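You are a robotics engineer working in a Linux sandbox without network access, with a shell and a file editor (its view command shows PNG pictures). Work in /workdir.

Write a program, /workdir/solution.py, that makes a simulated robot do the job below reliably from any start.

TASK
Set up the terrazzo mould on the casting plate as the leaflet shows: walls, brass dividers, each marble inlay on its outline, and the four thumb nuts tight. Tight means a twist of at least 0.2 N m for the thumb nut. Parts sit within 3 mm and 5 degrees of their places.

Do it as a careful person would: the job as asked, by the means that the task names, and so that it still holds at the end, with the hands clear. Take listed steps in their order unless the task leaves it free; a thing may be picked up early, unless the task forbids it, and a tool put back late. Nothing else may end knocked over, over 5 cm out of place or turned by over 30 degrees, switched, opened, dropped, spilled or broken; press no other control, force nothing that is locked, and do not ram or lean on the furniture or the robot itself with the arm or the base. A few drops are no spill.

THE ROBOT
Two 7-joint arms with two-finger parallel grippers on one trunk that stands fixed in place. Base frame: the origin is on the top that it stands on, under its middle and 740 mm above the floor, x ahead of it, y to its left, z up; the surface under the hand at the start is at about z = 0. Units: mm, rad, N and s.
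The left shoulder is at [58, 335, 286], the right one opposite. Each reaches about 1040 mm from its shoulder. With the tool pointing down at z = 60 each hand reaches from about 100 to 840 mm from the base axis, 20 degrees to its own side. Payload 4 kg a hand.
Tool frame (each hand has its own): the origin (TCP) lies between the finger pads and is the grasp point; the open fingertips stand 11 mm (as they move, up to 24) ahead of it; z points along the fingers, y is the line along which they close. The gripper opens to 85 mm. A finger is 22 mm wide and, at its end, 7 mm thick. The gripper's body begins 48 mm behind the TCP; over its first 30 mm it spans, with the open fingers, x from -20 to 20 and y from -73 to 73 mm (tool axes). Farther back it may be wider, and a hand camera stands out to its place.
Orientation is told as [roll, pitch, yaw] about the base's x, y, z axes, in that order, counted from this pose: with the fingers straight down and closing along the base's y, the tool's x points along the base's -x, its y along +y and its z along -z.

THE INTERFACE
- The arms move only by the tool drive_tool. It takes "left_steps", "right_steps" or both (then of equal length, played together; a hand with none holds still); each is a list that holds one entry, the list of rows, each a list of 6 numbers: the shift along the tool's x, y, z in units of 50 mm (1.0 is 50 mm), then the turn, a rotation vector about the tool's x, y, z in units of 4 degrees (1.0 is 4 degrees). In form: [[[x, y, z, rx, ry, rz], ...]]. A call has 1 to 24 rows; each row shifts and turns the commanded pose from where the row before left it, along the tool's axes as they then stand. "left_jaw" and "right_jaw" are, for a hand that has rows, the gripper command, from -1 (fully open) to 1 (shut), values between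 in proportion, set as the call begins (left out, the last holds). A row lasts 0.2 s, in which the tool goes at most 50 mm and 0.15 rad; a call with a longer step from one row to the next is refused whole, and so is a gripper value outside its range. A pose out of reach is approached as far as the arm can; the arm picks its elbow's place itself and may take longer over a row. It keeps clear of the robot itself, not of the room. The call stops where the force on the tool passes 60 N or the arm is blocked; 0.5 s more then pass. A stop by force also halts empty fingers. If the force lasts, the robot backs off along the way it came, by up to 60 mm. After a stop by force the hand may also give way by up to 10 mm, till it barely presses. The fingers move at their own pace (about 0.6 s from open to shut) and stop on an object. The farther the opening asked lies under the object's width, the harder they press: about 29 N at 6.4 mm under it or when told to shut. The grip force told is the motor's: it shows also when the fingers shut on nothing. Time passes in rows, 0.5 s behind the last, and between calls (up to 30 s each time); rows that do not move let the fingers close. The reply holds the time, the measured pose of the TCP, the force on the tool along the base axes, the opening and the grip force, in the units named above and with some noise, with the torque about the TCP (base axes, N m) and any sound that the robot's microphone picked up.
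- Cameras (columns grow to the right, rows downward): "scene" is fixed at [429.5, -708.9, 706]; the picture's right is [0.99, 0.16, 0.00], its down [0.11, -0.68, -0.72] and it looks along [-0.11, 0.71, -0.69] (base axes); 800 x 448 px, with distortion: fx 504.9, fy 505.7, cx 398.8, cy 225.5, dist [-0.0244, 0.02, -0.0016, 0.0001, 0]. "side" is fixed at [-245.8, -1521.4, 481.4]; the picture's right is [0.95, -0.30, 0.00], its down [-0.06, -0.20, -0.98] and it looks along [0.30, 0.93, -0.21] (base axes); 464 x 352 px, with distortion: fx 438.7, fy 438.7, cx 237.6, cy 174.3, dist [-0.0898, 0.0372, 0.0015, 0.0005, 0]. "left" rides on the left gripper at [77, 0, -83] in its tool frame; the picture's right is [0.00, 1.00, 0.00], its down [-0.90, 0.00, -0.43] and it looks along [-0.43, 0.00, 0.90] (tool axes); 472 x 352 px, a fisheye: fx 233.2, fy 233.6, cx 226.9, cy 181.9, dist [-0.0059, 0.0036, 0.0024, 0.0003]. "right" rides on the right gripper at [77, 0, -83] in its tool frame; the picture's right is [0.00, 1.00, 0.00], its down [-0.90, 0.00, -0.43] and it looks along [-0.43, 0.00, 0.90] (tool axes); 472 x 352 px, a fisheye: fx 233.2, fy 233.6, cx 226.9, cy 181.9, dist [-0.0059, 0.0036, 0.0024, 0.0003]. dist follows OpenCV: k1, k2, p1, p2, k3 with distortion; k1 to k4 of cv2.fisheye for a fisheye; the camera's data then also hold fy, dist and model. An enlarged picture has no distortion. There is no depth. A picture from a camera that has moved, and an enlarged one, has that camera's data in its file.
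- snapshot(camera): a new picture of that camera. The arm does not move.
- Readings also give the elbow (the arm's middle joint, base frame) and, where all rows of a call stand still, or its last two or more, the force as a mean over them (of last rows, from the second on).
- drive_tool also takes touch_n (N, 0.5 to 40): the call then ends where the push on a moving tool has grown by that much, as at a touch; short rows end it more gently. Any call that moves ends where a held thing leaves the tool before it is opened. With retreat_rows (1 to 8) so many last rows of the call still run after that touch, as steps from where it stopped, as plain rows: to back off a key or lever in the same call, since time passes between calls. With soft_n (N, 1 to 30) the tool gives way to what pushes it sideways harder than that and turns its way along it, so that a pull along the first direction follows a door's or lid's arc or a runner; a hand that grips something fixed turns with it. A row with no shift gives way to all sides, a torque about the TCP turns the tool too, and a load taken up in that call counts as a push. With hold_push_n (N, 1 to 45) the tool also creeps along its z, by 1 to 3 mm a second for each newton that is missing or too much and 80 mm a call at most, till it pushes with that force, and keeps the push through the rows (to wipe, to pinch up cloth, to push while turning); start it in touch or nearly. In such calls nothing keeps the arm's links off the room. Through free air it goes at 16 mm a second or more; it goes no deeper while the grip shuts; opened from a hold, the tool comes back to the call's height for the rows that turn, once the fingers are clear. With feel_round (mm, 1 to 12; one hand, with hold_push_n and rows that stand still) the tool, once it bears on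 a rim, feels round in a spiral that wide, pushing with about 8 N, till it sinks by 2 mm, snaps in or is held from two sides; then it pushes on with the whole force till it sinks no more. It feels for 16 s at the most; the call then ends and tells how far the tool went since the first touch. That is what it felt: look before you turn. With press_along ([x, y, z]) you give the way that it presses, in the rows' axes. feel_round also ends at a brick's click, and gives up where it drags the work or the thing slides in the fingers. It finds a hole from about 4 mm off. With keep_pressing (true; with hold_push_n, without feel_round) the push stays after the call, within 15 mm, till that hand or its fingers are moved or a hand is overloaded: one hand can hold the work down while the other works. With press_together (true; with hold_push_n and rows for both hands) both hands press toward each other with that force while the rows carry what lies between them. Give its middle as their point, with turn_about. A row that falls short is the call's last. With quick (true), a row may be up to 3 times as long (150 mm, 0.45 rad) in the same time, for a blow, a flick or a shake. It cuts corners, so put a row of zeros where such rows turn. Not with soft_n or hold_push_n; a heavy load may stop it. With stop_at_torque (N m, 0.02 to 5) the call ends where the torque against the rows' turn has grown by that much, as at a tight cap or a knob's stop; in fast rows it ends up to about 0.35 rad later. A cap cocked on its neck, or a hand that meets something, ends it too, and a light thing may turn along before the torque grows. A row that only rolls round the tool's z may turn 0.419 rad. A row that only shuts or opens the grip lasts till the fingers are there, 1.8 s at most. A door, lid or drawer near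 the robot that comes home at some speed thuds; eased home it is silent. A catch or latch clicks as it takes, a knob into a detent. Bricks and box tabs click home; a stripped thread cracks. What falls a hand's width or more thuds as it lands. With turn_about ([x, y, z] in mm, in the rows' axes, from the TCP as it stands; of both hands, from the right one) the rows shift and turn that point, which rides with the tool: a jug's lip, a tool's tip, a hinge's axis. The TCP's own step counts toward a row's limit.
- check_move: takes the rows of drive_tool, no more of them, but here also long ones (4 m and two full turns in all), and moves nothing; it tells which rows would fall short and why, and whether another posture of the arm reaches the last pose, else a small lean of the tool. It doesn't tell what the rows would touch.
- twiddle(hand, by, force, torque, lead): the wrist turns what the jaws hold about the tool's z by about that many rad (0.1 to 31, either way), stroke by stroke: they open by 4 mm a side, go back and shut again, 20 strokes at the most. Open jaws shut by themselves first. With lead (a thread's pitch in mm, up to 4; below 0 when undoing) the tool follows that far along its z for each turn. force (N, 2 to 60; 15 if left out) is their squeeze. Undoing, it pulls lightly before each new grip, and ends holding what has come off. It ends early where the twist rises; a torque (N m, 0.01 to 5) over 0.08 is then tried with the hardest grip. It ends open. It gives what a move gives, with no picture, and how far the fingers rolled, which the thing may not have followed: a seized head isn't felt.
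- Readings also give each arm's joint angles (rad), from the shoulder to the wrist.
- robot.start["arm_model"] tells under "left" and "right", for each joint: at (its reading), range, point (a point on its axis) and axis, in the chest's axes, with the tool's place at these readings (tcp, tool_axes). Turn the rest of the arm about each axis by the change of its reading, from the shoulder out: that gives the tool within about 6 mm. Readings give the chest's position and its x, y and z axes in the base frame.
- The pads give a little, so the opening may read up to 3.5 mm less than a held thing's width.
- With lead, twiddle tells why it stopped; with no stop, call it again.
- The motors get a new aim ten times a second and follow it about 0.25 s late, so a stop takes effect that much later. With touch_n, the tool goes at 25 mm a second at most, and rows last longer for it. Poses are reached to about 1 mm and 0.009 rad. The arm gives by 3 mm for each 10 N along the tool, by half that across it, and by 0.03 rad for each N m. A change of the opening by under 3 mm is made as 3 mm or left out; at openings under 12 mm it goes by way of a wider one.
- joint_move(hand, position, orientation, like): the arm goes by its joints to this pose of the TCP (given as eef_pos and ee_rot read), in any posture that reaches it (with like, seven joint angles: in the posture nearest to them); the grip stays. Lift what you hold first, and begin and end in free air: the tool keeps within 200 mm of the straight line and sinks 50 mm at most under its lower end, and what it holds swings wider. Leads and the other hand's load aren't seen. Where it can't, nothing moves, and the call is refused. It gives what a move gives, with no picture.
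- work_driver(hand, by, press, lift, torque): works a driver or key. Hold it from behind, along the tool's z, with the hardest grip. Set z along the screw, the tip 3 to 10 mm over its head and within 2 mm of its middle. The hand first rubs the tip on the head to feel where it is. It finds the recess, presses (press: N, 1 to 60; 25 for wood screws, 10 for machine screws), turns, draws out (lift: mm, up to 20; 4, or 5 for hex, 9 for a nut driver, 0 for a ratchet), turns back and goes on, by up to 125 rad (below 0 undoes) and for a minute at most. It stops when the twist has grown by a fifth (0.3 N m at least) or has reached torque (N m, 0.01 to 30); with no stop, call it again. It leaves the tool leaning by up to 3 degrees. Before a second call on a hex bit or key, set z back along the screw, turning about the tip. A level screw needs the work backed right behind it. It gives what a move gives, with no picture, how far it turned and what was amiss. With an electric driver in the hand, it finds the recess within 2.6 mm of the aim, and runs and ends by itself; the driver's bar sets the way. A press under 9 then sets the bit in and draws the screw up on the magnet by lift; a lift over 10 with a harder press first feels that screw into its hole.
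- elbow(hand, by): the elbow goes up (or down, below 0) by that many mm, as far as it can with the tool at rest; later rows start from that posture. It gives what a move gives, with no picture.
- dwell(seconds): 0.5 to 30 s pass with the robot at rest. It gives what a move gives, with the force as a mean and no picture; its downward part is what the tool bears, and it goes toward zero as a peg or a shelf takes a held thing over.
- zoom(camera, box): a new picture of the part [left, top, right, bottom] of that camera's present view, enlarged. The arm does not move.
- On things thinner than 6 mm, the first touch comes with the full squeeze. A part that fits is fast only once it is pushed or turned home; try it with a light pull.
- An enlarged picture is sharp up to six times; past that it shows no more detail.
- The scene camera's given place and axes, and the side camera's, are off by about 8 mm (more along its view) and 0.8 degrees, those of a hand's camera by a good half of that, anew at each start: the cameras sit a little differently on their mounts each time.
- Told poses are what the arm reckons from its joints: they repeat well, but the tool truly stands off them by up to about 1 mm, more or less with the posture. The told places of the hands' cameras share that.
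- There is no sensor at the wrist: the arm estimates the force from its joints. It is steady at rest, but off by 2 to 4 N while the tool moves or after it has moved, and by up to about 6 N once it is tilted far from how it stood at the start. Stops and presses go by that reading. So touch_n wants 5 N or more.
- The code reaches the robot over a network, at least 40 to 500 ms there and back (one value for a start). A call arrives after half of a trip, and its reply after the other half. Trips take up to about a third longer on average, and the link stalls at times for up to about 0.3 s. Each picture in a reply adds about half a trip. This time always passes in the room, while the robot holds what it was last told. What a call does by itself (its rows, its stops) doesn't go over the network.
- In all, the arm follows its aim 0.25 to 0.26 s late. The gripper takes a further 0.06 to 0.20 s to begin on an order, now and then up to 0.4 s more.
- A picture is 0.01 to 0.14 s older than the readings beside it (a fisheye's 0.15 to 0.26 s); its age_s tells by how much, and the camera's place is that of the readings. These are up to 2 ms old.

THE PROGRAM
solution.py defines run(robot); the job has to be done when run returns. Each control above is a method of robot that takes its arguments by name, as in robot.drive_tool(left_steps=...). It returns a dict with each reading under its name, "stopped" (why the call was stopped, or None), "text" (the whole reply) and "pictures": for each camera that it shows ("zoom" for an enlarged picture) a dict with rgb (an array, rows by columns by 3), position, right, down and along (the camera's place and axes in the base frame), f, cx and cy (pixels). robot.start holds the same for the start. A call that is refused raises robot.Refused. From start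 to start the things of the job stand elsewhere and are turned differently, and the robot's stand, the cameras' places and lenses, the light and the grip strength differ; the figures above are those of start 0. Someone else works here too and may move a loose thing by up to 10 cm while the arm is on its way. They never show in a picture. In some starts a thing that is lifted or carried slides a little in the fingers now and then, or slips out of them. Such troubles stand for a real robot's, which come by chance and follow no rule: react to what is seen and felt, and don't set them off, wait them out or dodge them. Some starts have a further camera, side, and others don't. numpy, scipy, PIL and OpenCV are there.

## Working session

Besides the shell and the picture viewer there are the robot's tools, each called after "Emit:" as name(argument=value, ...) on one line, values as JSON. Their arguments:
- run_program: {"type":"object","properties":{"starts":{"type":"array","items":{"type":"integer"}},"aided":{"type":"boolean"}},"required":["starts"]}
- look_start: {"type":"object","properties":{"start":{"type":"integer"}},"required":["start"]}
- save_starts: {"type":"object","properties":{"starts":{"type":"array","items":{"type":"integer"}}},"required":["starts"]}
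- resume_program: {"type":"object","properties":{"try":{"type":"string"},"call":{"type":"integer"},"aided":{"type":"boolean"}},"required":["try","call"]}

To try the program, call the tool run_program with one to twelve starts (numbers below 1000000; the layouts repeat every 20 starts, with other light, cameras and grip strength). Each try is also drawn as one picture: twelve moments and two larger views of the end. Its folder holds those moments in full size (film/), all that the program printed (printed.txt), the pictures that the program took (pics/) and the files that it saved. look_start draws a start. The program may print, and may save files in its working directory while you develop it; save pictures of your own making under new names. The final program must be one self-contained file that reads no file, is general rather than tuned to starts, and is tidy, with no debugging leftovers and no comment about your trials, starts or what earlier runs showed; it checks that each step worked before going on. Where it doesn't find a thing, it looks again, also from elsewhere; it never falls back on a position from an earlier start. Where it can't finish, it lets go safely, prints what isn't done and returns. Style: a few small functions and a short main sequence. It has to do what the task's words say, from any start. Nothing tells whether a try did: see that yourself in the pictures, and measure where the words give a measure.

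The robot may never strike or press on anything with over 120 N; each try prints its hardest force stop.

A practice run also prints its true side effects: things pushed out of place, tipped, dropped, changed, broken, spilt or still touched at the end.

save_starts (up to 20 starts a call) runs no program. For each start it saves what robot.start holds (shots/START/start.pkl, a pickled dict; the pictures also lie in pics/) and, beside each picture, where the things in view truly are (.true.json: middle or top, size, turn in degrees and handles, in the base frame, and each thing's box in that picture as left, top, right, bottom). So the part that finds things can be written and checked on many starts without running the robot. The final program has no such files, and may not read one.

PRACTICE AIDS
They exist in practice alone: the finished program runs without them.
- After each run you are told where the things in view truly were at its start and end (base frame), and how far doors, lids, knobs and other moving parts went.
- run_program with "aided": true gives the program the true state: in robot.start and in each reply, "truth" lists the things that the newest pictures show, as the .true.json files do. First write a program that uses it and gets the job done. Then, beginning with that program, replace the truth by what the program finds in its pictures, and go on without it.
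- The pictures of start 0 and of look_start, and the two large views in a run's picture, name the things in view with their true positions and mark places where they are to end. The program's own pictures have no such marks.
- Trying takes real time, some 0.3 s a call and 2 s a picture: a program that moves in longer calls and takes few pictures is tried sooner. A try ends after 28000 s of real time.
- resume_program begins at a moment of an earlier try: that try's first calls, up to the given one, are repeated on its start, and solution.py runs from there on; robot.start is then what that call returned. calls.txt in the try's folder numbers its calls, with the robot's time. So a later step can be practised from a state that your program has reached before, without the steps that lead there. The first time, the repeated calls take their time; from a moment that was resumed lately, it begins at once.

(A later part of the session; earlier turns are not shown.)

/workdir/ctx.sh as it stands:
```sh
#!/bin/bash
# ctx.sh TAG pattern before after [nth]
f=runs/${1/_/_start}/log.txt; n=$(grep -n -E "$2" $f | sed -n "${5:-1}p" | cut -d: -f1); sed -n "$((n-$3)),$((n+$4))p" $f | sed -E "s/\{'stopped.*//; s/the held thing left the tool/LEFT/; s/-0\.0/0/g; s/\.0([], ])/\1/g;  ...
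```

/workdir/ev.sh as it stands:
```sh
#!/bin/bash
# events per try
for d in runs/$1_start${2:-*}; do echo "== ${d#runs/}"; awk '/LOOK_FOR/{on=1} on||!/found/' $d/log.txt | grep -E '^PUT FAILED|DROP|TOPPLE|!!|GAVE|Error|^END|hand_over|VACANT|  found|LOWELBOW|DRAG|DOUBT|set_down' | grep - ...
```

Emit:
run_program(starts=[40,41,42,43,44,45,46,47,48,49,50,51], aided=false)

```text
start 40: the program ran to its end; ended at 2906 s after 1121 calls; force stops 0; side effects: none; picture: runs/020_start40/film.png
truly, at the start (base frame, mm): side wall middle [380.0, 230.0, 14.0], turned -179.0 degrees; end wall middle [374.0, 434.0, 14.0], turned 167.0 degrees; side wall middle [389.0, 295.0, 14.0], turned -179.0 degrees; end wall middle [188.0, 465.0, 14.0], turned 68.0 degrees; long divider middle [369.0, -230.0, 18.0], turned 0.0 degrees; short divider middle [385.0, -270.0, 18.0], turned 0.0 degrees; short divider middle [385.0, -310.0, 18.0], turned 0.0 degrees; short divider middle [385.0, -350.0, 18.0], turned 0.0 degrees; round inlay middle [91.0, 84.0, 12.0], turned -120.0 degrees; round inlay middle [196.0, 296.0, 12.0], turned -168.0 degrees; square inlay middle [220.0, -1.0, 12.0], turned -170.0 degrees; square inlay middle [476.0, -181.0, 12.0], turned 85.0 degrees; round inlay middle [246.0, -281.0, 12.0], turned 109.0 degrees; round inlay middle [534.0, 166.0, 12.0], turned 52.0 degrees; hexagon inlay middle [145.0, -132.0, 12.0], turned 134.0 degrees; hexagon inlay middle [161.0, 132.0, 12.0], turned -43.0 degrees
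truly, at the end (base frame, mm): side wall middle [456.0, -1.0, 29.0], turned 90.0 degrees; end wall middle [385.0, -121.0, 29.0], turned 0.0 degrees; side wall middle [314.0, -1.0, 29.0], turned -90.0 degrees; end wall middle [386.0, 121.0, 29.0], turned 180.0 degrees; long divider middle [386.0, -1.0, 27.0], turned 90.0 degrees; short divider middle [386.0, 58.0, 27.0], turned 180.0 degrees; short divider middle [386.0, -1.0, 27.0], turned 180.0 degrees; short divider middle [386.0, -58.0, 27.0], turned 0.0 degrees; round inlay middle [415.0, -86.0, 27.0], turned -158.0 degrees; round inlay middle [357.0, 87.0, 27.0], turned -124.0 degrees; square inlay middle [414.0, -29.0, 27.0], turned -137.0 degrees; square inlay middle [356.0, 28.0, 27.0], turned 135.0 degrees; round inlay middle [357.0, -30.0, 27.0], turned 64.0 degrees; round inlay middle [415.0, 28.0, 27.0], turned -173.0 degrees; hexagon inlay middle [356.0, -87.0, 27.0], turned 29.0 degrees; hexagon inlay middle [413.0, 87.0, 27.0], turned -88.0 degrees

start 41: the program ran to its end; ended at 1941 s after 755 calls; force stops 0; side effects: none; picture: runs/020_start41/film.png
truly, at the start (base frame, mm): side wall middle [372.0, 234.0, 14.0], turned 178.0 degrees; end wall middle [499.0, 127.0, 14.0], turned 98.0 degrees; side wall middle [383.0, 299.0, 14.0], turned 179.0 degrees; end wall middle [528.0, 448.0, 14.0], turned 91.0 degrees; long divider middle [337.0, -202.0, 12.0], turned 17.0 degrees; short divider middle [385.0, -270.0, 18.0], turned 0.0 degrees; short divider middle [385.0, -310.0, 18.0], turned 0.0 degrees; short divider middle [385.0, -350.0, 18.0], turned 0.0 degrees; round inlay middle [201.0, -314.0, 12.0], turned -75.0 degrees; round inlay middle [146.0,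 -142.0, 12.0], turned 48.0 degrees; square inlay middle [262.0, -290.0, 12.0], turned 8.0 degrees; square inlay middle [382.0, -473.0, 12.0], turned -56.0 degrees; round inlay middle [107.0, 13.0, 12.0], turned -172.0 degrees; round inlay middle [180.0, -30.0, 12.0], turned -170.0 degrees; hexagon inlay middle [205.0, 361.0, 12.0], turned -38.0 degrees; hexagon inlay middle [167.0, 97.0, 12.0], turned 15.0 degrees
truly, at the end (base frame, mm): side wall middle [455.0, 0.0, 29.0], turned 90.0 degrees; end wall middle [385.0, 121.0, 29.0], turned 180.0 degrees; side wall middle [314.0, 0.0, 29.0], turned -90.0 degrees; end wall middle [384.0, -121.0, 29.0], turned 0.0 degrees; long divider middle [385.0, 0.0, 27.0], turned 90.0 degrees; short divider middle [385.0, -58.0, 27.0], turned 0.0 degrees; short divider middle [385.0, 0.0, 27.0], turned 0.0 degrees; short divider middle [385.0, 58.0, 27.0], turned 180.0 degrees; round inlay middle [356.0, 87.0, 27.0], turned -168.0 degrees; round inlay middle [413.0, -88.0, 27.0], turned 48.0 degrees; square inlay middle [356.0, 29.0, 27.0], turned -43.0 degrees; square inlay middle [414.0, -29.0, 27.0], turned -47.0 degrees; round inlay middle [356.0, -29.0, 27.0], turned -57.0 degrees; round inlay middle [414.0, 30.0, 27.0], turned 145.0 degrees; hexagon inlay middle [355.0, -88.0, 27.0], turned -29.0 degrees; hexagon inlay middle [414.0, 88.0, 27.0], turned -30.0 degrees

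start 42: the program ran to its end; ended at 2021 s after 798 calls; force stops 0; side effects: none; picture: runs/020_start42/film.png
truly, at the start (base frame, mm): side wall middle [354.0, 13.0, 14.0], turned -177.0 degrees; end wall middle [254.0, 160.0, 14.0], turned -161.0 degrees; side wall middle [345.0, 96.0, 14.0], turned -178.0 degrees; end wall middle [410.0, 342.0, 14.0], turned 63.0 degrees; long divider middle [385.0, -430.0, 18.0], turned 0.0 degrees; short divider middle [385.0, -470.0, 18.0], turned 0.0 degrees; short divider middle [385.0, -510.0, 18.0], turned 0.0 degrees; short divider middle [385.0, -550.0, 18.0], turned 0.0 degrees; round inlay middle [477.0, -393.0, 12.0], turned -109.0 degrees; round inlay middle [194.0, -158.0, 12.0], turned -114.0 degrees; square inlay middle [149.0, -426.0, 12.0], turned 139.0 degrees; square inlay middle [239.0, -310.0, 12.0], turned -79.0 degrees; round inlay middle [339.0, -384.0, 12.0], turned 126.0 degrees; round inlay middle [111.0, -247.0, 12.0], turned -92.0 degrees; hexagon inlay middle [142.0, -19.0, 12.0], turned -18.0 degrees; hexagon inlay middle [49.0, -431.0, 12.0], turned 7.0 degrees
truly, at the end (base frame, mm): side wall middle [314.0, -200.0, 29.0], turned -90.0 degrees; end wall middle [386.0, -321.0, 29.0], turned 0.0 degrees; side wall middle [455.0, -200.0, 29.0], turned 90.0 degrees; end wall middle [384.0, -79.0, 29.0], turned -180.0 degrees; long divider middle [385.0, -199.0, 27.0], turned -90.0 degrees; short divider middle [385.0, -142.0, 27.0], turned 0.0 degrees; short divider middle [385.0, -199.0, 27.0], turned 0.0 degrees; short divider middle [385.0, -257.0, 27.0], turned 0.0 degrees; round inlay middle [414.0, -285.0, 27.0], turned 131.0 degrees; round inlay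 middle [355.0, -113.0, 27.0], turned 111.0 degrees; square inlay middle [356.0, -171.0, 27.0], turned 135.0 degrees; square inlay middle [414.0, -228.0, 27.0], turned 45.0 degrees; round inlay middle [414.0, -170.0, 27.0], turned 81.0 degrees; round inlay middle [355.0, -228.0, 27.0], turned 82.0 degrees; hexagon inlay middle [414.0, -112.0, 27.0], turned -150.0 degrees; hexagon inlay middle [356.0, -287.0, 27.0], turned -149.0 degrees

start 43: the program ran to its end; ended at 2293 s after 937 calls; force stops 0; side effects: none; picture: runs/020_start43/film.png
truly, at the start (base frame, mm): side wall middle [344.0, 142.0, 14.0], turned 180.0 degrees; end wall middle [335.0, 245.0, 14.0], turned 180.0 degrees; side wall middle [387.0, 194.0, 14.0], turned -176.0 degrees; end wall middle [283.0, 361.0, 14.0], turned 82.0 degrees; long divider middle [371.0, -286.0, 12.0], turned 9.0 degrees; short divider middle [385.0, -370.0, 18.0], turned 0.0 degrees; short divider middle [385.0, -410.0, 18.0], turned 0.0 degrees; short divider middle [385.0, -450.0, 18.0], turned 0.0 degrees; round inlay middle [167.0, -34.0, 12.0], turned 47.0 degrees; round inlay middle [102.0, -90.0, 12.0], turned 48.0 degrees; square inlay middle [255.0, -375.0, 12.0], turned 177.0 degrees; square inlay middle [177.0, 44.0, 12.0], turned -74.0 degrees; round inlay middle [213.0, -172.0, 12.0], turned 53.0 degrees; round inlay middle [155.0, 136.0, 12.0], turned 131.0 degrees; hexagon inlay middle [256.0, 69.0, 12.0], turned 117.0 degrees; hexagon inlay middle [510.0, -171.0, 12.0], turned 88.0 degrees
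truly, at the end (base frame, mm): side wall middle [314.0, -100.0, 29.0], turned 90.0 degrees; end wall middle [385.0, -222.0, 29.0], turned 0.0 degrees; side wall middle [456.0, -101.0, 29.0], turned 90.0 degrees; end wall middle [384.0, 21.0, 29.0], turned 179.0 degrees; long divider middle [385.0, -101.0, 27.0], turned -90.0 degrees; short divider middle [385.0, -43.0, 27.0], turned 0.0 degrees; short divider middle [385.0, -101.0, 27.0], turned 0.0 degrees; short divider middle [385.0, -158.0, 27.0], turned 0.0 degrees; round inlay middle [415.0, -187.0, 27.0], turned 2.0 degrees; round inlay middle [356.0, -14.0, 27.0], turned -87.0 degrees; square inlay middle [355.0, -72.0, 27.0], turned 135.0 degrees; square inlay middle [415.0, -130.0, 27.0], turned 135.0 degrees; round inlay middle [355.0, -129.0, 27.0], turned -82.0 degrees; round inlay middle [414.0, -71.0, 27.0], turned 86.0 degrees; hexagon inlay middle [415.0, -14.0, 27.0], turned 90.0 degrees; hexagon inlay middle [356.0, -187.0, 27.0], turned 150.0 degrees

start 44: the program ran to its end; ended at 2198 s after 870 calls; force stops 0; side effects: none; picture: runs/020_start44/film.png
truly, at the start (base frame, mm): side wall middle [365.0, 111.0, 14.0], turned 171.0 degrees; end wall middle [348.0, 432.0, 14.0], turned 47.0 degrees; side wall middle [266.0, 190.0, 14.0], turned -178.0 degrees; end wall middle [215.0, 323.0, 14.0], turned 1.0 degrees; long divider middle [378.0, -299.0, 12.0], turned 0.0 degrees; short divider middle [385.0, -370.0, 18.0], turned 0.0 degrees; short divider middle [385.0, -410.0, 18.0], turned 0.0 degrees; short divider middle [385.0, -450.0, 18.0], turned 0.0 degrees; round inlay middle [285.0, -422.0, 12.0], turned 76.0 degrees; round inlay middle [327.0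, 254.0, 12.0], turned 88.0 degrees; square inlay middle [215.0, 15.0, 12.0], turned 124.0 degrees; square inlay middle [201.0, -134.0, 12.0], turned -17.0 degrees; round inlay middle [267.0, -156.0, 12.0], turned -1.0 degrees; round inlay middle [97.0, -136.0, 12.0], turned -6.0 degrees; hexagon inlay middle [205.0, -56.0, 12.0], turned 76.0 degrees; hexagon inlay middle [247.0, -337.0, 12.0], turned 73.0 degrees
truly, at the end (base frame, mm): side wall middle [315.0, -100.0, 29.0], turned -90.0 degrees; end wall middle [385.0, -221.0, 29.0], turned 0.0 degrees; side wall middle [455.0, -100.0, 29.0], turned 90.0 degrees; end wall middle [385.0, 21.0, 29.0], turned -180.0 degrees; long divider middle [385.0, -100.0, 27.0], turned -90.0 degrees; short divider middle [386.0, -41.0, 27.0], turned 0.0 degrees; short divider middle [385.0, -100.0, 27.0], turned 0.0 degrees; short divider middle [385.0, -158.0, 27.0], turned 0.0 degrees; round inlay middle [355.0, -13.0, 27.0], turned 15.0 degrees; round inlay middle [415.0, -187.0, 27.0], turned -137.0 degrees; square inlay middle [356.0, -71.0, 27.0], turned 134.0 degrees; square inlay middle [415.0, -129.0, 27.0], turned 45.0 degrees; round inlay middle [414.0, -71.0, 27.0], turned -47.0 degrees; round inlay middle [356.0, -128.0, 27.0], turned -143.0 degrees; hexagon inlay middle [414.0, -12.0, 27.0], turned -30.0 degrees; hexagon inlay middle [356.0, -187.0, 27.0], turned -30.0 degrees

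start 45: the program ran to its end; ended at 1924 s after 789 calls; force stops 0; side effects: none; picture: runs/020_start45/film.png
truly, at the start (base frame, mm): side wall middle [299.0, 186.0, 14.0], turned -167.0 degrees; end wall middle [364.0, 355.0, 14.0], turned 168.0 degrees; side wall middle [307.0, 300.0, 14.0], turned 178.0 degrees; end wall middle [259.0, 487.0, 14.0], turned -169.0 degrees; long divider middle [392.0, -230.0, 18.0], turned 0.0 degrees; short divider middle [385.0, -270.0, 18.0], turned 0.0 degrees; short divider middle [385.0, -310.0, 18.0], turned 0.0 degrees; short divider middle [385.0, -350.0, 18.0], turned 0.0 degrees; round inlay middle [256.0, 8.0, 12.0], turned -26.0 degrees; round inlay middle [523.0, 215.0, 12.0], turned -85.0 degrees; square inlay middle [110.0, 49.0, 12.0], turned 110.0 degrees; square inlay middle [84.0, -172.0, 12.0], turned 132.0 degrees; round inlay middle [271.0, 90.0, 12.0], turned -25.0 degrees; round inlay middle [179.0, -48.0, 12.0], turned 167.0 degrees; hexagon inlay middle [175.0, 99.0, 12.0], turned -163.0 degrees; hexagon inlay middle [201.0, -278.0, 12.0], turned 116.0 degrees
truly, at the end (base frame, mm): side wall middle [314.0, 0.0, 29.0], turned -90.0 degrees; end wall middle [385.0, -122.0, 29.0], turned 0.0 degrees; side wall middle [456.0, -1.0, 29.0], turned 90.0 degrees; end wall middle [385.0, 120.0, 29.0], turned 180.0 degrees; long divider middle [385.0, -1.0, 27.0], turned 90.0 degrees; short divider middle [385.0, -1.0, 27.0], turned 0.0 degrees; short divider middle [385.0, -59.0, 27.0], turned 0.0 degrees; short divider middle [385.0, 57.0, 27.0], turned 180.0 degrees; round inlay middle [415.0, -88.0, 27.0], turned -56.0 degrees; round inlay middle [356.0, 87.0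, 27.0], turned -130.0 degrees; square inlay middle [355.0, 29.0, 27.0], turned -136.0 degrees; square inlay middle [415.0, -30.0, 27.0], turned 134.0 degrees; round inlay middle [356.0, -30.0, 27.0], turned -70.0 degrees; round inlay middle [415.0, 28.0, 27.0], turned -147.0 degrees; hexagon inlay middle [414.0, 87.0, 27.0], turned 151.0 degrees; hexagon inlay middle [356.0, -88.0, 27.0], turned -31.0 degrees

start 46: the program ran to its end; ended at 1946 s after 767 calls; force stops 0; side effects: none; picture: runs/020_start46/film.png
truly, at the start (base frame, mm): side wall middle [248.0, 181.0, 14.0], turned -1.0 degrees; end wall middle [372.0, 441.0, 14.0], turned -66.0 degrees; side wall middle [376.0, 248.0, 14.0], turned 180.0 degrees; end wall middle [228.0, 441.0, 14.0], turned -7.0 degrees; long divider middle [377.0, -203.0, 12.0], turned -1.0 degrees; short divider middle [385.0, -270.0, 18.0], turned 0.0 degrees; short divider middle [385.0, -310.0, 18.0], turned 0.0 degrees; short divider middle [385.0, -350.0, 18.0], turned 0.0 degrees; round inlay middle [303.0, -411.0, 12.0], turned -95.0 degrees; round inlay middle [212.0, 366.0, 12.0], turned 176.0 degrees; square inlay middle [502.0, 148.0, 12.0], turned -3.0 degrees; square inlay middle [203.0, 15.0, 12.0], turned 121.0 degrees; round inlay middle [518.0, -154.0, 12.0], turned -27.0 degrees; round inlay middle [514.0, -56.0, 12.0], turned -112.0 degrees; hexagon inlay middle [170.0, 91.0, 12.0], turned 66.0 degrees; hexagon inlay middle [117.0, -210.0, 12.0], turned 6.0 degrees
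truly, at the end (base frame, mm): side wall middle [315.0, 0.0, 29.0], turned -90.0 degrees; end wall middle [386.0, -121.0, 29.0], turned 0.0 degrees; side wall middle [456.0, 0.0, 29.0], turned 90.0 degrees; end wall middle [385.0, 120.0, 29.0], turned 180.0 degrees; long divider middle [385.0, 0.0, 27.0], turned 90.0 degrees; short divider middle [385.0, -58.0, 27.0], turned 0.0 degrees; short divider middle [385.0, 0.0, 27.0], turned 0.0 degrees; short divider middle [385.0, 57.0, 27.0], turned 180.0 degrees; round inlay middle [414.0, -87.0, 27.0], turned 40.0 degrees; round inlay middle [356.0, 86.0, 27.0], turned -125.0 degrees; square inlay middle [356.0, 29.0, 27.0], turned -46.0 degrees; square inlay middle [414.0, -29.0, 27.0], turned -45.0 degrees; round inlay middle [356.0, -29.0, 27.0], turned -101.0 degrees; round inlay middle [414.0, 29.0, 27.0], turned 8.0 degrees; hexagon inlay middle [415.0, 86.0, 27.0], turned 30.0 degrees; hexagon inlay middle [356.0, -88.0, 27.0], turned -90.0 degrees

start 47: the program ran to its end; ended at 2210 s after 896 calls; force stops 0; side effects: none; picture: runs/020_start47/film.png
truly, at the start (base frame, mm): side wall middle [385.0, 25.0, 14.0], turned 180.0 degrees; end wall middle [540.0, 294.0, 14.0], turned -101.0 degrees; side wall middle [469.0, 84.0, 14.0], turned -174.0 degrees; end wall middle [412.0, 298.0, 14.0], turned 59.0 degrees; long divider middle [284.0, -374.0, 12.0], turned -2.0 degrees; short divider middle [385.0, -470.0, 18.0], turned 0.0 degrees; short divider middle [385.0, -510.0, 18.0], turned 0.0 degrees; short divider middle [385.0, -550.0, 18.0], turned 0.0 degrees; round inlay middle [159.0, -316.0, 12.0], turned 74.0 degrees; round inlay middle [116.0, 62.0, 12.0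], turned 57.0 degrees; square inlay middle [261.0, -152.0, 12.0], turned 160.0 degrees; square inlay middle [132.0, -474.0, 12.0], turned -67.0 degrees; round inlay middle [229.0, -310.0, 12.0], turned 61.0 degrees; round inlay middle [441.0, -394.0, 12.0], turned -119.0 degrees; hexagon inlay middle [264.0, -57.0, 12.0], turned 111.0 degrees; hexagon inlay middle [242.0, -490.0, 12.0], turned -73.0 degrees
truly, at the end (base frame, mm): side wall middle [456.0, -200.0, 29.0], turned 90.0 degrees; end wall middle [384.0, -79.0, 29.0], turned -180.0 degrees; side wall middle [315.0, -200.0, 29.0], turned -90.0 degrees; end wall middle [385.0, -321.0, 29.0], turned 0.0 degrees; long divider middle [385.0, -201.0, 27.0], turned -90.0 degrees; short divider middle [385.0, -142.0, 27.0], turned 0.0 degrees; short divider middle [385.0, -200.0, 27.0], turned 0.0 degrees; short divider middle [386.0, -258.0, 27.0], turned 0.0 degrees; round inlay middle [355.0, -114.0, 27.0], turned -90.0 degrees; round inlay middle [415.0, -287.0, 27.0], turned -3.0 degrees; square inlay middle [415.0, -229.0, 27.0], turned 45.0 degrees; square inlay middle [356.0, -172.0, 27.0], turned 134.0 degrees; round inlay middle [356.0, -229.0, 27.0], turned -74.0 degrees; round inlay middle [414.0, -171.0, 27.0], turned -164.0 degrees; hexagon inlay middle [413.0, -113.0, 27.0], turned -150.0 degrees; hexagon inlay middle [356.0, -288.0, 27.0], turned 90.0 degrees

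start 48: the program ran to its end; ended at 2283 s after 830 calls; force stops 0; side effects: none; picture: runs/020_start48/film.png
truly, at the start (base frame, mm): side wall middle [369.0, 135.0, 14.0], turned 179.0 degrees; end wall middle [519.0, 354.0, 14.0], turned -102.0 degrees; side wall middle [274.0, 231.0, 14.0], turned -1.0 degrees; end wall middle [415.0, 352.0, 14.0], turned 39.0 degrees; long divider middle [396.0, -250.0, 12.0], turned -7.0 degrees; short divider middle [385.0, -320.0, 18.0], turned 0.0 degrees; short divider middle [385.0, -360.0, 18.0], turned 0.0 degrees; short divider middle [385.0, -400.0, 18.0], turned 0.0 degrees; round inlay middle [190.0, -97.0, 12.0], turned -170.0 degrees; round inlay middle [356.0, 466.0, 12.0], turned 117.0 degrees; square inlay middle [106.0, -243.0, 12.0], turned -134.0 degrees; square inlay middle [291.0, -368.0, 12.0], turned -66.0 degrees; round inlay middle [191.0, -53.0, 12.0], turned -87.0 degrees; round inlay middle [148.0, 89.0, 12.0], turned -21.0 degrees; hexagon inlay middle [164.0, -212.0, 12.0], turned -94.0 degrees; hexagon inlay middle [209.0, 83.0, 12.0], turned 3.0 degrees
truly, at the end (base frame, mm): side wall middle [456.0, -49.0, 29.0], turned 90.0 degrees; end wall middle [385.0, 71.0, 29.0], turned 180.0 degrees; side wall middle [315.0, -50.0, 29.0], turned -90.0 degrees; end wall middle [385.0, -171.0, 29.0], turned 0.0 degrees; long divider middle [385.0, -49.0, 27.0], turned -90.0 degrees; short divider middle [385.0, 9.0, 27.0], turned 0.0 degrees; short divider middle [385.0, -49.0, 27.0], turned 0.0 degrees; short divider middle [385.0, -108.0, 27.0], turned 0.0 degrees; round inlay middle [414.0, -136.0, 27.0], turned -170.0 degrees; round inlay middle [356.0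, 37.0, 27.0], turned -17.0 degrees; square inlay middle [356.0, -20.0, 27.0], turned -136.0 degrees; square inlay middle [415.0, -79.0, 27.0], turned -135.0 degrees; round inlay middle [414.0, -21.0, 27.0], turned -41.0 degrees; round inlay middle [356.0, -79.0, 27.0], turned 114.0 degrees; hexagon inlay middle [356.0, -138.0, 27.0], turned 149.0 degrees; hexagon inlay middle [414.0, 37.0, 27.0], turned -29.0 degrees

start 49: the program ran to its end; ended at 2073 s after 775 calls; force stops 0; side effects: none; picture: runs/020_start49/film.png
truly, at the start (base frame, mm): side wall middle [388.0, 86.0, 14.0], turned 179.0 degrees; end wall middle [633.0, 188.0, 14.0], turned 107.0 degrees; side wall middle [270.0, 300.0, 14.0], turned -93.0 degrees; end wall middle [414.0, 383.0, 14.0], turned 74.0 degrees; long divider middle [385.0, -380.0, 18.0], turned 0.0 degrees; short divider middle [385.0, -420.0, 18.0], turned 0.0 degrees; short divider middle [385.0, -460.0, 18.0], turned 0.0 degrees; short divider middle [385.0, -500.0, 18.0], turned 0.0 degrees; round inlay middle [171.0, -164.0, 12.0], turned -60.0 degrees; round inlay middle [385.0, 272.0, 12.0], turned -38.0 degrees; square inlay middle [327.0, 152.0, 12.0], turned -157.0 degrees; square inlay middle [417.0, -331.0, 12.0], turned -95.0 degrees; round inlay middle [219.0, -458.0, 12.0], turned -38.0 degrees; round inlay middle [498.0, -91.0, 12.0], turned -103.0 degrees; hexagon inlay middle [209.0, -8.0, 12.0], turned 57.0 degrees; hexagon inlay middle [257.0, -200.0, 12.0], turned 4.0 degrees
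truly, at the end (base frame, mm): side wall middle [314.0, -150.0, 29.0], turned -90.0 degrees; end wall middle [384.0, -29.0, 29.0], turned 180.0 degrees; side wall middle [455.0, -150.0, 29.0], turned 90.0 degrees; end wall middle [385.0, -271.0, 29.0], turned 0.0 degrees; long divider middle [385.0, -150.0, 27.0], turned -90.0 degrees; short divider middle [385.0, -150.0, 27.0], turned 0.0 degrees; short divider middle [384.0, -208.0, 27.0], turned 0.0 degrees; short divider middle [385.0, -92.0, 27.0], turned 0.0 degrees; round inlay middle [355.0, -63.0, 27.0], turned -149.0 degrees; round inlay middle [415.0, -238.0, 27.0], turned -82.0 degrees; square inlay middle [414.0, -179.0, 27.0], turned 135.0 degrees; square inlay middle [357.0, -122.0, 27.0], turned 136.0 degrees; round inlay middle [356.0, -179.0, 27.0], turned 143.0 degrees; round inlay middle [414.0, -121.0, 27.0], turned -57.0 degrees; hexagon inlay middle [415.0, -63.0, 27.0], turned -150.0 degrees; hexagon inlay middle [356.0, -238.0, 27.0], turned -92.0 degrees

start 50: the program ran to its end; ended at 2096 s after 824 calls; force stops 0; side effects: none; picture: runs/020_start50/film.png
truly, at the start (base frame, mm): side wall middle [358.0, 111.0, 14.0], turned 9.0 degrees; end wall middle [90.0, 107.0, 14.0], turned -74.0 degrees; side wall middle [372.0, 379.0, 14.0], turned 0.0 degrees; end wall middle [670.0, 45.0, 14.0], turned 179.0 degrees; long divider middle [385.0, -380.0, 18.0], turned 0.0 degrees; short divider middle [385.0, -420.0, 18.0], turned 0.0 degrees; short divider middle [385.0, -460.0, 18.0], turned 0.0 degrees; short divider middle [385.0, -500.0, 18.0], turned 0.0 degrees; round inlay middle [225.0, -304.0, 12.0], turned -154.0 degrees; round inlay middle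 [251.0, -167.0, 12.0], turned -128.0 degrees; square inlay middle [517.0, -69.0, 12.0], turned -152.0 degrees; square inlay middle [508.0, -199.0, 12.0], turned 25.0 degrees; round inlay middle [268.0, 26.0, 12.0], turned -151.0 degrees; round inlay middle [189.0, -356.0, 12.0], turned 31.0 degrees; hexagon inlay middle [223.0, -107.0, 12.0], turned -169.0 degrees; hexagon inlay middle [101.0, -88.0, 12.0], turned -100.0 degrees
truly, at the end (base frame, mm): side wall middle [316.0, -150.0, 29.0], turned -90.0 degrees; end wall middle [386.0, -271.0, 29.0], turned 0.0 degrees; side wall middle [456.0, -150.0, 29.0], turned 90.0 degrees; end wall middle [386.0, -29.0, 29.0], turned -180.0 degrees; long divider middle [386.0, -150.0, 27.0], turned -90.0 degrees; short divider middle [386.0, -208.0, 27.0], turned 0.0 degrees; short divider middle [386.0, -150.0, 27.0], turned 0.0 degrees; short divider middle [386.0, -92.0, 27.0], turned 0.0 degrees; round inlay middle [356.0, -63.0, 27.0], turned -155.0 degrees; round inlay middle [415.0, -237.0, 27.0], turned -173.0 degrees; square inlay middle [415.0, -180.0, 27.0], turned 134.0 degrees; square inlay middle [356.0, -121.0, 27.0], turned 135.0 degrees; round inlay middle [415.0, -121.0, 27.0], turned -136.0 degrees; round inlay middle [356.0, -180.0, 27.0], turned -104.0 degrees; hexagon inlay middle [415.0, -62.0, 27.0], turned -30.0 degrees; hexagon inlay middle [357.0, -237.0, 27.0], turned -90.0 degrees

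start 51: the program ran to its end; ended at 2265 s after 910 calls; force stops 0; side effects: none; picture: runs/020_start51/film.png
truly, at the start (base frame, mm): side wall middle [385.0, 25.0, 14.0], turned 180.0 degrees; end wall middle [160.0, 211.0, 14.0], turned 75.0 degrees; side wall middle [248.0, 93.0, 14.0], turned 0.0 degrees; end wall middle [303.0, 258.0, 14.0], turned 91.0 degrees; long divider middle [299.0, -374.0, 12.0], turned -2.0 degrees; short divider middle [385.0, -470.0, 18.0], turned 0.0 degrees; short divider middle [385.0, -510.0, 18.0], turned 0.0 degrees; short divider middle [385.0, -550.0, 18.0], turned 0.0 degrees; round inlay middle [161.0, -163.0, 12.0], turned -138.0 degrees; round inlay middle [31.0, -90.0, 12.0], turned 162.0 degrees; square inlay middle [279.0, -421.0, 12.0], turned 99.0 degrees; square inlay middle [187.0, -550.0, 12.0], turned 16.0 degrees; round inlay middle [266.0, -200.0, 12.0], turned -168.0 degrees; round inlay middle [513.0, -111.0, 12.0], turned -137.0 degrees; hexagon inlay middle [231.0, -249.0, 12.0], turned -179.0 degrees; hexagon inlay middle [229.0, -102.0, 12.0], turned -90.0 degrees
truly, at the end (base frame, mm): side wall middle [456.0, -200.0, 29.0], turned 90.0 degrees; end wall middle [385.0, -321.0, 29.0], turned 0.0 degrees; side wall middle [315.0, -200.0, 29.0], turned -90.0 degrees; end wall middle [385.0, -79.0, 29.0], turned -180.0 degrees; long divider middle [385.0, -200.0, 27.0], turned -90.0 degrees; short divider middle [386.0, -142.0, 27.0], turned 0.0 degrees; short divider middle [385.0, -200.0, 27.0], turned 0.0 degrees; short divider middle [385.0, -258.0, 27.0], turned 0.0 degrees; round inlay middle [355.0, -112.0, 27.0], turned 86.0 degrees; round inlay middle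 [414.0, -287.0, 27.0], turned 178.0 degrees; square inlay middle [356.0, -171.0, 27.0], turned 134.0 degrees; square inlay middle [414.0, -229.0, 27.0], turned 135.0 degrees; round inlay middle [356.0, -229.0, 27.0], turned 56.0 degrees; round inlay middle [415.0, -171.0, 27.0], turned -107.0 degrees; hexagon inlay middle [356.0, -287.0, 27.0], turned -90.0 degrees; hexagon inlay middle [414.0, -113.0, 27.0], turned 90.0 degrees
```

```bash
cd /workdir; N=40 W=130 ./ev.sh 020; cat runs/020_*/printed.txt | head; python t33.py 020 2>&1 | tail -14 | cut -c1-220
```

```text
== 020_start40
set_down;!! the end wall slipped out call 238;found 251 [(end wall 0 [157 -53 0 0 0 60] )];!! the short slipped out call 350;found 363 [(short 0.92 [384 -350 6 0 0 0] )];!! the short slipped out call 381;found 394 [(short 0.92 [384 -310 6 0 0 0] )];!! the short slipped out call 409;found 421 [(short/0 0.93 [401 -247 15 0 0 -153] )];hand_over;!! the short slipped out call 478;found 491 [(short 0.92 [384 -350 6 0 0 0] )];!! the short slipped out call 508;found 520 [(short/0 0.81 [402 -286 15 0 0 170] )];hand_over;!! the black hexagon slipped out call 673;found 687 [(black hexagon 0 [404 88 15 0 0 31] )];DOUBT (black hexagon 0 [404 88 15 0 0 31] );DRAG (black hexagon 0 [404 88 15 0 0 31] ) [9.   0.19 0.  ];!! the fingers cant get at the black hexagon call 699;found 713 [(black hexagon 0 [423 -81 12 -20 15 47] )];DOUBT (black hexagon 0 [423 -81 12 -20 15 47] );!! there is no way to take the black hexagon call 713;!! the fingers cant get at the black hexagon call 713;found 726 [(black hexagon 1 [414 86 15 0 0 30] )];!! the green round slipped out call 879;found 893 [(green round 0.81 [251 47 0 0 -1 0] )];END real 5462 cpu 339 calls 1121 pics 288;
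== 020_start41
set_down;END real 4091 cpu 96 calls 755 pics 186;
== 020_start42
set_down;END real 4087 cpu 96 calls 798 pics 190;
== 020_start43
!! the side wall slipped out call 140;found 154 [(side wall/1 0.79 [305 -40 15 0 0 -79] )];hand_over;!! the side wall isnt seen upright in the hand call 188;set_down;!! the thumb nut slipped out call 775;found 788 [(thumb nut 0.79 [177 -92 0 0 0 0] )];END real 4699 cpu 177 calls 937 pics 232;
== 020_start44
!! the short slipped out call 337;found 350 [(short 0.91 [385 -450 6 0 0 0] )];DOUBT (black hexagon 0.85 [204 -56 0 0 0 16] );!! the black hexagon isnt where it was call 399;found 413 [(black hexagon 0.85 [129 -20 0 0 0 23] )];set_down;!! the thumb nut isnt seen upright in the hand call 743;set_down;END real 4350 cpu 133 calls 870 pics 216;
== 020_start45
set_down;END real 3979 cpu 95 calls 789 pics 197;
== 020_start46
set_down;END real 4053 cpu 94 calls 767 pics 191;
== 020_start47
!! the side wall isnt seen upright in the hand call 126;set_down;DOUBT (thumb nut 0 [367 188 0 0 0 0] );!! the thumb nut isnt where it was call 777;found 790 [(thumb nut 0.91 [317 246 0 0 0 0] )];END real 4484 cpu 133 calls 896 pics 212;
== 020_start48
DOUBT (side wall 0.89 [274 231 0 0 0 0] );!! the side wall isnt where it was call 75;found 89 [(side wall 0.83 [338 200 0 0 0 -1] )];!! the side wall slipped out call 188;found 203 [(side wall 1 [455 -50 15 0 0 90] )];set_down;END real 4390 cpu 156 calls 830 pics 209;
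== 020_start49
set_down;END real 4343 cpu 101 calls 775 pics 188;
== 020_start50
set_down;END real 4253 cpu 120 calls 824 pics 199;
== 020_start51
set_down;DOUBT (thumb nut 0.84 [604 223 0 0 0 0] );!! the thumb nut isnt where it was call 785;!! the plate isnt seen call 798;found 798 [(thumb nut 0.89 [604 297 0 0 0 0] )];DOUBT (thumb nut 0.89 [604 297 0 0 0 0] );!! the thumb nut isnt where it was call 807;!! the plate isnt seen call 821;found 821 [(thumb nut 0.87 [604 297 0 0 0 0] )];DOUBT (thumb nut 0.87 [604 297 0 0 0 0] );!! the thumb nut isnt where it was call 831;!! the plate isnt seen call 845;found 845 [(thumb nut/1 0.68 [612 304 3 0 -56 40] )];set_down;END real 4575 cpu 187 calls 910 pics 215;
/workdir/t33.py:18: RuntimeWarning: Mean of empty slice
  a=np.array(a); print('%-20s n%d seen tool xy,yaw mean'%(k,len(a)),a[:,:3].mean(0),'sd',a[:,:3].std(0),'true mean',np.nanmean(a[:,3:5],0),'sd',np.nanstd(a[:,3:5],0),'worst',np.sort(np.nan_to_num(a[:,5]))[-4:],'min score
numpy/lib/_nanfunctions_impl.py:2015: RuntimeWarning: Degrees of freedom <= 0 for slice.
  var = nanvar(a, axis=axis, dtype=dtype, out=out, ddof=ddof,
black hexagon inlay  n23 seen tool xy,yaw mean [-0.  -0.1 -0.1] sd [0.5 0.4 0.5] true mean [nan nan] sd [nan nan] worst [0. 0. 0. 0.] min score 0.76
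blue round inlay     n24 seen tool xy,yaw mean [ 0.3  0.  -0. ] sd [0.3 0.3 0. ] true mean [nan nan] sd [nan nan] worst [0. 0. 0. 0.] min score 0.79
red square inlay     n24 seen tool xy,yaw mean [ 0.1 -0.  -0.2] sd [0.5 0.4 0.8] true mean [nan nan] sd [nan nan] worst [0. 0. 0. 0.] min score 0.79
green round inlay    n24 seen tool xy,yaw mean [ 0.2  0.1 -0. ] sd [0.4 0.4 0. ] true mean [nan nan] sd [nan nan] worst [0. 0. 0. 0.] min score 0.76
thumb nut            n48 seen tool xy,yaw mean [-0.3  0.1 -0. ] sd [0.4 0.4 0. ] true mean [nan nan] sd [nan nan] worst [0. 0. 0. 0.] min score 0.75
```

```bash
cd /workdir && W=190 ./ctx.sh 020_43 "side wall slipped" 14 1; grep -n -E "found|plan|held|fit|!!|hand_over|set_down|checked" runs/020_start43/log.txt | awk -F: '$1>195 && $1<340' | sed -E "s/-0\.0/0/g; s/\.0([], ])/\1/g; s/, / /g; s/ +/ /g" | cut -c1-250
```

```text
 fit [131] mould 0.95 [385 -100.4 15 0 0 -90.2] d [0.3 0.1 0 0 0 -0.1] 
 #132 r 2  t250 [315.6 -101.4 89.2] F [-0.4 0 -0.8] g 24    
 held 133 side wall 0.39 [314.5 -101.2 60 -0.1 -0.3 -90.3] d [0 0 -0.3 0 0 -0.1] 
 fit [133] mould 0.96 [384.8 -100.8 15 0 0 -90.3] d [0.7 -0.1 0 0 0 -0.2] 
 #134 r 2  t251 [317 -100.3 88.7] F [-0.3 -0.3 -1.2] g 24    
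 settled [0 -0.1 -0.8 0 0.3 0.1]
 #135 r 10 {'touch_n': 7.0} t254 [316.4 -99.4 76.2] F [1.6 0.4 -2.1] g 24    
 #136 r 2  t255 [316.5 -100.8 76.6] F [1.3 0.1 -1.3] g 24    
 settled [0.5 0.4 0.1 0 0 0.1]
 #137 r 20 {'touch_n': 7.0} t257 [317 -100.2 65.2] F [0.7 0.9 -3.7] g 24   STOP in row 9 (right hand): touch 
 held 138 side wall 0.40 [316 -99.8 35.8 0 0 -90.1] d [0 0.1 -0.2 0 0 0] 
 fit [138] mould 0.96 [385.1 -100.6 15 0 0 -90.2] d [0.5 0.2 0 0 0 -0.2] 
 #139 r 2  t259 [316.7 -100.5 65.1] F [1.1 -1.2 -2.5] g 24    
 #140 r 9  t261 [316.4 -100.8 93.8] F [0.8 0.3 -0.2] g 0   STOP in row 9 (right hand): LEFT 
 !! the side wall slipped out call 140
 free_hands
196: fit [163] side wall/1 0.87 [304.9 -39.9 15 0 0 -79.1] d [0.6 0.1 0 0 0 0] 
202: fit [167] side wall/1 0.89 [304.4 -39.4 15 0 0 -79.1] d [-0.6 -0.3 0 0 0 0] 
204: hand_over
227: held 188 side wall 0.31 [315.1 -100.4 77.6 0.2 0 -90.3] d [0.1 0.3 0.9 0 0 -0.3] 
228: !! the side wall isn't seen upright in the hand call 188
230: set_down
248: checked [197 198 201 202 208 209] 
253: plan side wall left c1.3 off0 d18 p0 r0 o39 [480 360 0 0 0 -30]
257: fit [216] end wall 0.87 [335 244.4 0 0 0 -179.9] d [0.5 0.3 0 0 0 0.5] 
258: fit [216] end wall 0.73 [335.8 244.4 0 0 0 0.2] d [0.3 -0.3 0 0 0 0.5] 
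259: fit [216] thumb nut 0.91 [357.4 285.2 0 0 0 0] d [-0.9 -0.6 0 0 0 0] 
260: fit [216] thumb nut 0.90 [445.2 292.2 0 0 0 0] d [-1 0.2 0 0 0 0] 
261: fit [216] thumb nut 0.87 [526.9 427.5 0 0 0 0] d [-0.2 -0.2 0 0 0 0] 
262: fit [216] side wall 0.58 [479.8 359.9 0 0 0 -29.8] d [-0.2 -0.2 0 0 0 0.2] 
263: fit [216] side wall 0.86 [479.7 359.8 0 0 0 150.2] d [0.2 0.3 0 0 0 0.2] 
264: plan side wall left c1.9 off0 d18 p0 r0 o39 [479.7 359.8 0 0 0 150.2]
268: fit [220] side wall 0.64 [479.8 359.8 0 0 0 150.2] d [-0.2 0 0 0 0 0] 
274: fit [224] side wall 0.48 [479.9 359.5 0 -0.3 0 150.3] d [-0.2 -0.1 0 0 0 0] 
279: held 228 side wall 0.61 [315 -99.7 76.2 -0.1 -0.1 -89.9] d [0.1 -0.1 -0.5 0 0 0] 
280: fit [228] mould 0.96 [384.9 -99.7 15 0 0 -89.9] d [-0.4 0 0 0 0 0.2] 
282: held 230 side wall 0.63 [314.5 -100 60.7 -0.1 -0.1 -89.9] d [0.1 0 -0.1 0 0 0] 
283: fit [230] mould 0.97 [384.9 -100.1 15 0 0 -90] d [-0.1 -0.1 0 0 0 0.1] 
292: fit [236] mould 0.96 [385.1 -99.8 15 0 0 -89.9] d [-0.3 0.2 0 0 0 0.2] 
293: fit [236] side wall 0.84 [314.8 -100.1 15 0 0 -89.9] d [0.1 -0.3 0 0 0 0] 
296: plan side wall left c1.3 off0 d18 p0 r0 o39 [387 193.7 0 0 0 -176.6]
300: fit [241] side wall 0.86 [386.6 193.8 0 0 0 -176.3] d [0.4 -0.1 0 0 0 0.4] 
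301: fit [241] side wall 0.58 [386.5 194 0 0 0 3.7] d [-0.4 0.3 0 0 0 0.3] 
302: fit [241] end wall 0.87 [282.7 359.9 0 0 0 82.5] d [-0.4 -0.4 0 0 0 0.1] 
303: fit [241] end wall 0.74 [282.7 359.5 0 0 0 -97.5] d [0.7 0.4 0 0 0 0.1] 
304: fit [241] end wall 0.85 [334.9 244.5 0 0 0 -179.9] d [0.1 0 0 0 0 0] 
305: fit [241] end wall 0.75 [335.5 244.4 0 0 0 0.1] d [0.5 -0.1 0 0 0 0] 
306: fit [241] thumb nut 0.87 [357.2 285.3 0 0 0 0] d [-0.2 0.1 0 0 0 0] 
307: fit [241] thumb nut 0.89 [444.9 292.4 0 0 0 0] d [-0.3 0.2 0 0 0 0] 
308: plan side wall left c0.7 off0 d18 p0 r0 o39 [386.6 193.8 0 0 0 -176.3]
312: fit [245] side wall 0.72 [387 194.1 0 0 0 -176.3] d [-0.5 -0.2 0 0 0 0] 
317: fit [248] side wall 0.58 [386.8 194.1 0 0 0 -176.3] d [0.2 -0.1 0 0 0 0] 
322: held 252 side wall 0.53 [454.9 -100.1 76.5 0 0.1 90] d [0 0.1 -0.2 0 0 0] 
323: fit [252] mould 0.94 [385.1 -100.2 15 0 0 -89.9] d [0 0.2 0 0 0 0.2] 
325: held 254 side wall 0.56 [455.2 -100 60.6 0 0.1 90] d [0.1 0 0 0 0 0] 
326: fit [254] mould 0.94 [385.2 -100 15 0 0 -89.9] d [-0.1 0.2 0 0 0 0.2] 
334: fit [259] mould 0.93 [384.9 -100 15 0 0 -89.9] d [-0.2 0 0 0 0 0.2] 
335: fit [259] side wall 0.82 [455.4 -100.3 15 0 0 90.1] d [-0.5 -0.4 0 0 0 -0.1] 
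```

```bash
cd /workdir && sed -n 40,186p runs/020_start43/log.txt | grep -E "found|plan|held|fit|!!|hand_over|set_down|checked|PUT|touch " | sed -E "s/-0\.0/0/g; s/\.0([], ])/\1/g; s/, / /g; s/ J( -?[0-9.]+){7}//; s/ +/ /g" | cut -c1-290 | grep -v -E "found (end|long|short|black|blue|red|green|thumb)|fit .*(end wall|nut|inlay)"
```

```text
 found side wall [5 6 8 9 11 12 16 17 19 20 22 23] [('side wall' 0.86 [344 142 0 0 0 180] '') ('side wall' 0.84 [386 194 0 0 0 -176] '')] next 
PUT side wall [0 -70] call 63 real 485
 plan side wall right c2 off0 d18 p0 r0 o32 [343.9 142.3 0 0 0 179.9]
 fit [71] side wall 0.82 [344.2 142.4 0 0 0 179.6] d [-0.4 -0.1 0 0 0 -0.4] 
 fit [71] side wall 0.52 [344.4 142.6 0 0 0 -0.5] d [0.5 0.3 0 0 0 -0.4] 
 fit [71] side wall 0.79 [387 193.7 0 0 0 -176.6] d [-0.5 0.2 0 0 0 -0.3] 
 fit [71] side wall 0.56 [387.5 193.8 0 0 0 3.4] d [1 -0.1 0 0 0 -0.3] 
 plan side wall right c1.4 off0 d18 p0 r0 o32 [344.2 142.4 0 0 0 179.6]
 fit [75] side wall 0.49 [346.7 142.6 0 0 0 179.2] d [-2.5 -0.2 0 0 0 -0.4] 
 fit [80] side wall 0.36 [347.3 143.2 0 -0.1 0 179.1] d [-0.5 -0.3 0 0 0 -0.2] 
 held 84 side wall 0.48 [315.4 -99.6 75.4 0.2 0.2 -89.7] d [0 0.1 -2.2 0 0 0.1] 
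 fit [84] mould 0.93 [385.2 -100.5 15 0 0 -90.3] d [0.4 0.3 0 0 0 -0.3] 
 held 86 side wall 0.49 [314 -100.8 60.1 -0.3 0 -90.2] d [0 -0.1 -0.1 0 0 -0.1] 
 fit [86] mould 0.96 [385.5 -100.6 15 0 0 -90.3] d [0.5 0.6 0 0 0 -0.2] 
 #90 r 20 {'touch_n': 7.0} t197 [314.8 -101.4 64.7] F [0.7 -0.4 -0.4] g 24 STOP in row 12 (right hand): touch 
 held 91 side wall 0.35 [313.9 -101.2 35.5 0.1 -0.1 -92.4] d [0 -0.7 6.6 0 0 -2.1] 
 fit [91] mould 0.96 [384.7 -100.6 15 0 0 -90.2] d [0.4 -0.2 0 0 0 -0.2] 
 held 95 side wall 0.37 [314.5 -99.6 77.6 -0.3 0.1 -89.9] d [0 0 0 0 0 0] 
 fit [95] mould 0.95 [385.3 -100.6 15 0 0 -90.3] d [0.4 0.4 0 0 0 -0.3] 
 held 97 side wall 0.40 [314.9 -100.2 60.1 0.4 0.1 -90.5] d [0 -0.1 -0.1 0 0 -0.1] 
 fit [97] mould 0.95 [385.3 -100.4 15 0 0 -90.3] d [0.3 0.4 0 0 0 -0.2] 
 #103 r 20 {'touch_n': 7.0} t213 [316 -99.6 65.3] F [-0.1 -0.6 -2.3] g 24 STOP in row 9 (right hand): touch 
 held 104 side wall 0.45 [315.2 -99.2 35.9 0.4 0.3 -90.5] d [0 0.1 -0.2 0 0 0.1] 
 fit [104] mould 0.96 [384.8 -100.5 15 0 0 -90.3] d [0.4 -0.1 0 0 0 -0.2] 
 held 108 side wall 0.45 [315.3 -100.5 78 0.1 0 -89.8] d [0 -0.1 0.4 0 0 0] 
 fit [108] mould 0.95 [385.1 -100.8 15 0 0 -90.3] d [0.7 0.2 0 0 0 -0.2] 
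 held 110 side wall 0.44 [314.1 -100.3 60.2 -0.1 0 -90.3] d [0 0 -0.1 0 0 -0.1] 
 fit [110] mould 0.95 [385 -100.5 15 0 0 -90.2] d [0.3 0 0 0 0 -0.1] 
 #114 r 20 {'touch_n': 7.0} t228 [316.1 -101.1 65.1] F [1.3 1.4 -2.9] g 24 STOP in row 9 (right hand): touch 
 held 115 side wall 0.40 [314.9 -100.8 35.9 -0.2 0 -90.2] d [0 0.1 -0.1 0 0 0.1] 
 fit [115] mould 0.96 [385.1 -100.4 15 0 0 -90.2] d [0.3 0.2 0 0 0 -0.2] 
 held 119 side wall 0.43 [314.7 -100.4 77.7 0 -0.1 -90] d [0 0 0.3 0 0 0.1] 
 fit [119] mould 0.95 [385 -100.6 15 0 0 -90.2] d [0.4 0.1 0 0 0 -0.2] 
 held 121 side wall 0.36 [314.9 -100.3 60.7 0 -0.1 -90.1] d [0 0 -0.1 0 0 -0.1] 
 fit [121] mould 0.96 [385.3 -100.5 15 0 0 -90.3] d [0.4 0.4 0 0 0 -0.2] 
 #126 r 20 {'touch_n': 7.0} t243 [315.2 -99.2 65.2] F [0.3 -1 -1.8] g 24 STOP in row 9 (right hand): touch 
 held 127 side wall 0.35 [314.1 -98.8 36.1 0 0.1 -90.1] d [0 0.1 -0.1 0 0 0] 
 fit [127] mould 0.96 [384.9 -100.5 15 0 0 -90.2] d [0.4 0 0 0 0 -0.2] 
 held 131 side wall 0.43 [314.8 -99.9 77.7 0 0 -90] d [0 0 0.2 0 0 0.1] 
 fit [131] mould 0.95 [385 -100.4 15 0 0 -90.2] d [0.3 0.1 0 0 0 -0.1] 
 held 133 side wall 0.39 [314.5 -101.2 60 -0.1 -0.3 -90.3] d [0 0 -0.3 0 0 -0.1] 
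 fit [133] mould 0.96 [384.8 -100.8 15 0 0 -90.3] d [0.7 -0.1 0 0 0 -0.2] 
 #137 r 20 {'touch_n': 7.0} t257 [317 -100.2 65.2] F [0.7 0.9 -3.7] g 24 STOP in row 9 (right hand): touch 
 held 138 side wall 0.40 [316 -99.8 35.8 0 0 -90.1] d [0 0.1 -0.2 0 0 0] 
 fit [138] mould 0.96 [385.1 -100.6 15 0 0 -90.2] d [0.5 0.2 0 0 0 -0.2] 
 #140 r 9 t261 [316.4 -100.8 93.8] F [0.8 0.3 -0.2] g 0 STOP in row 9 (right hand): the held thing left the tool 
 !! the side wall slipped out call 140
 checked [145 146 149 150 153 154] 
 found side wall [145 146 149 150 153 154] [('side wall/1' 0.79 [305 -40 15 0 0 -79] '')] next [('side wall/1' 0.79 [305 -40 15 0 0 101]) ('side wall/1' 0.79 [305 -40 14 -2 0 101])]
PUT side wall [0 -70] call 154 real 977
 plan side wall/1 right c2.1 off-3 d13 p-12 r0 o43 RELAY [305 -39.8 15 0 0 -79.1]
```

```bash
cd /workdir && cat ov.py; python ov.py 020_43 75 80 86 91 97 104
```

```text
from off import *
import os
if os.path.exists('v/a.png'): os.remove('v/a.png')
r=Run(sys.argv[1]); ns=[min(r.raw,key=lambda k:abs(k-int(n))) for n in sys.argv[2:]]; c=min(len(ns),2 if len(ns)<=4 else 3 if len(ns)<=6 else 4)
cv2.imwrite('v/a.png',mosaic([r.overlay(n,{1:1.8,2:1.5,3:1.1,4:.85}[c]) for n in ns],c))
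```

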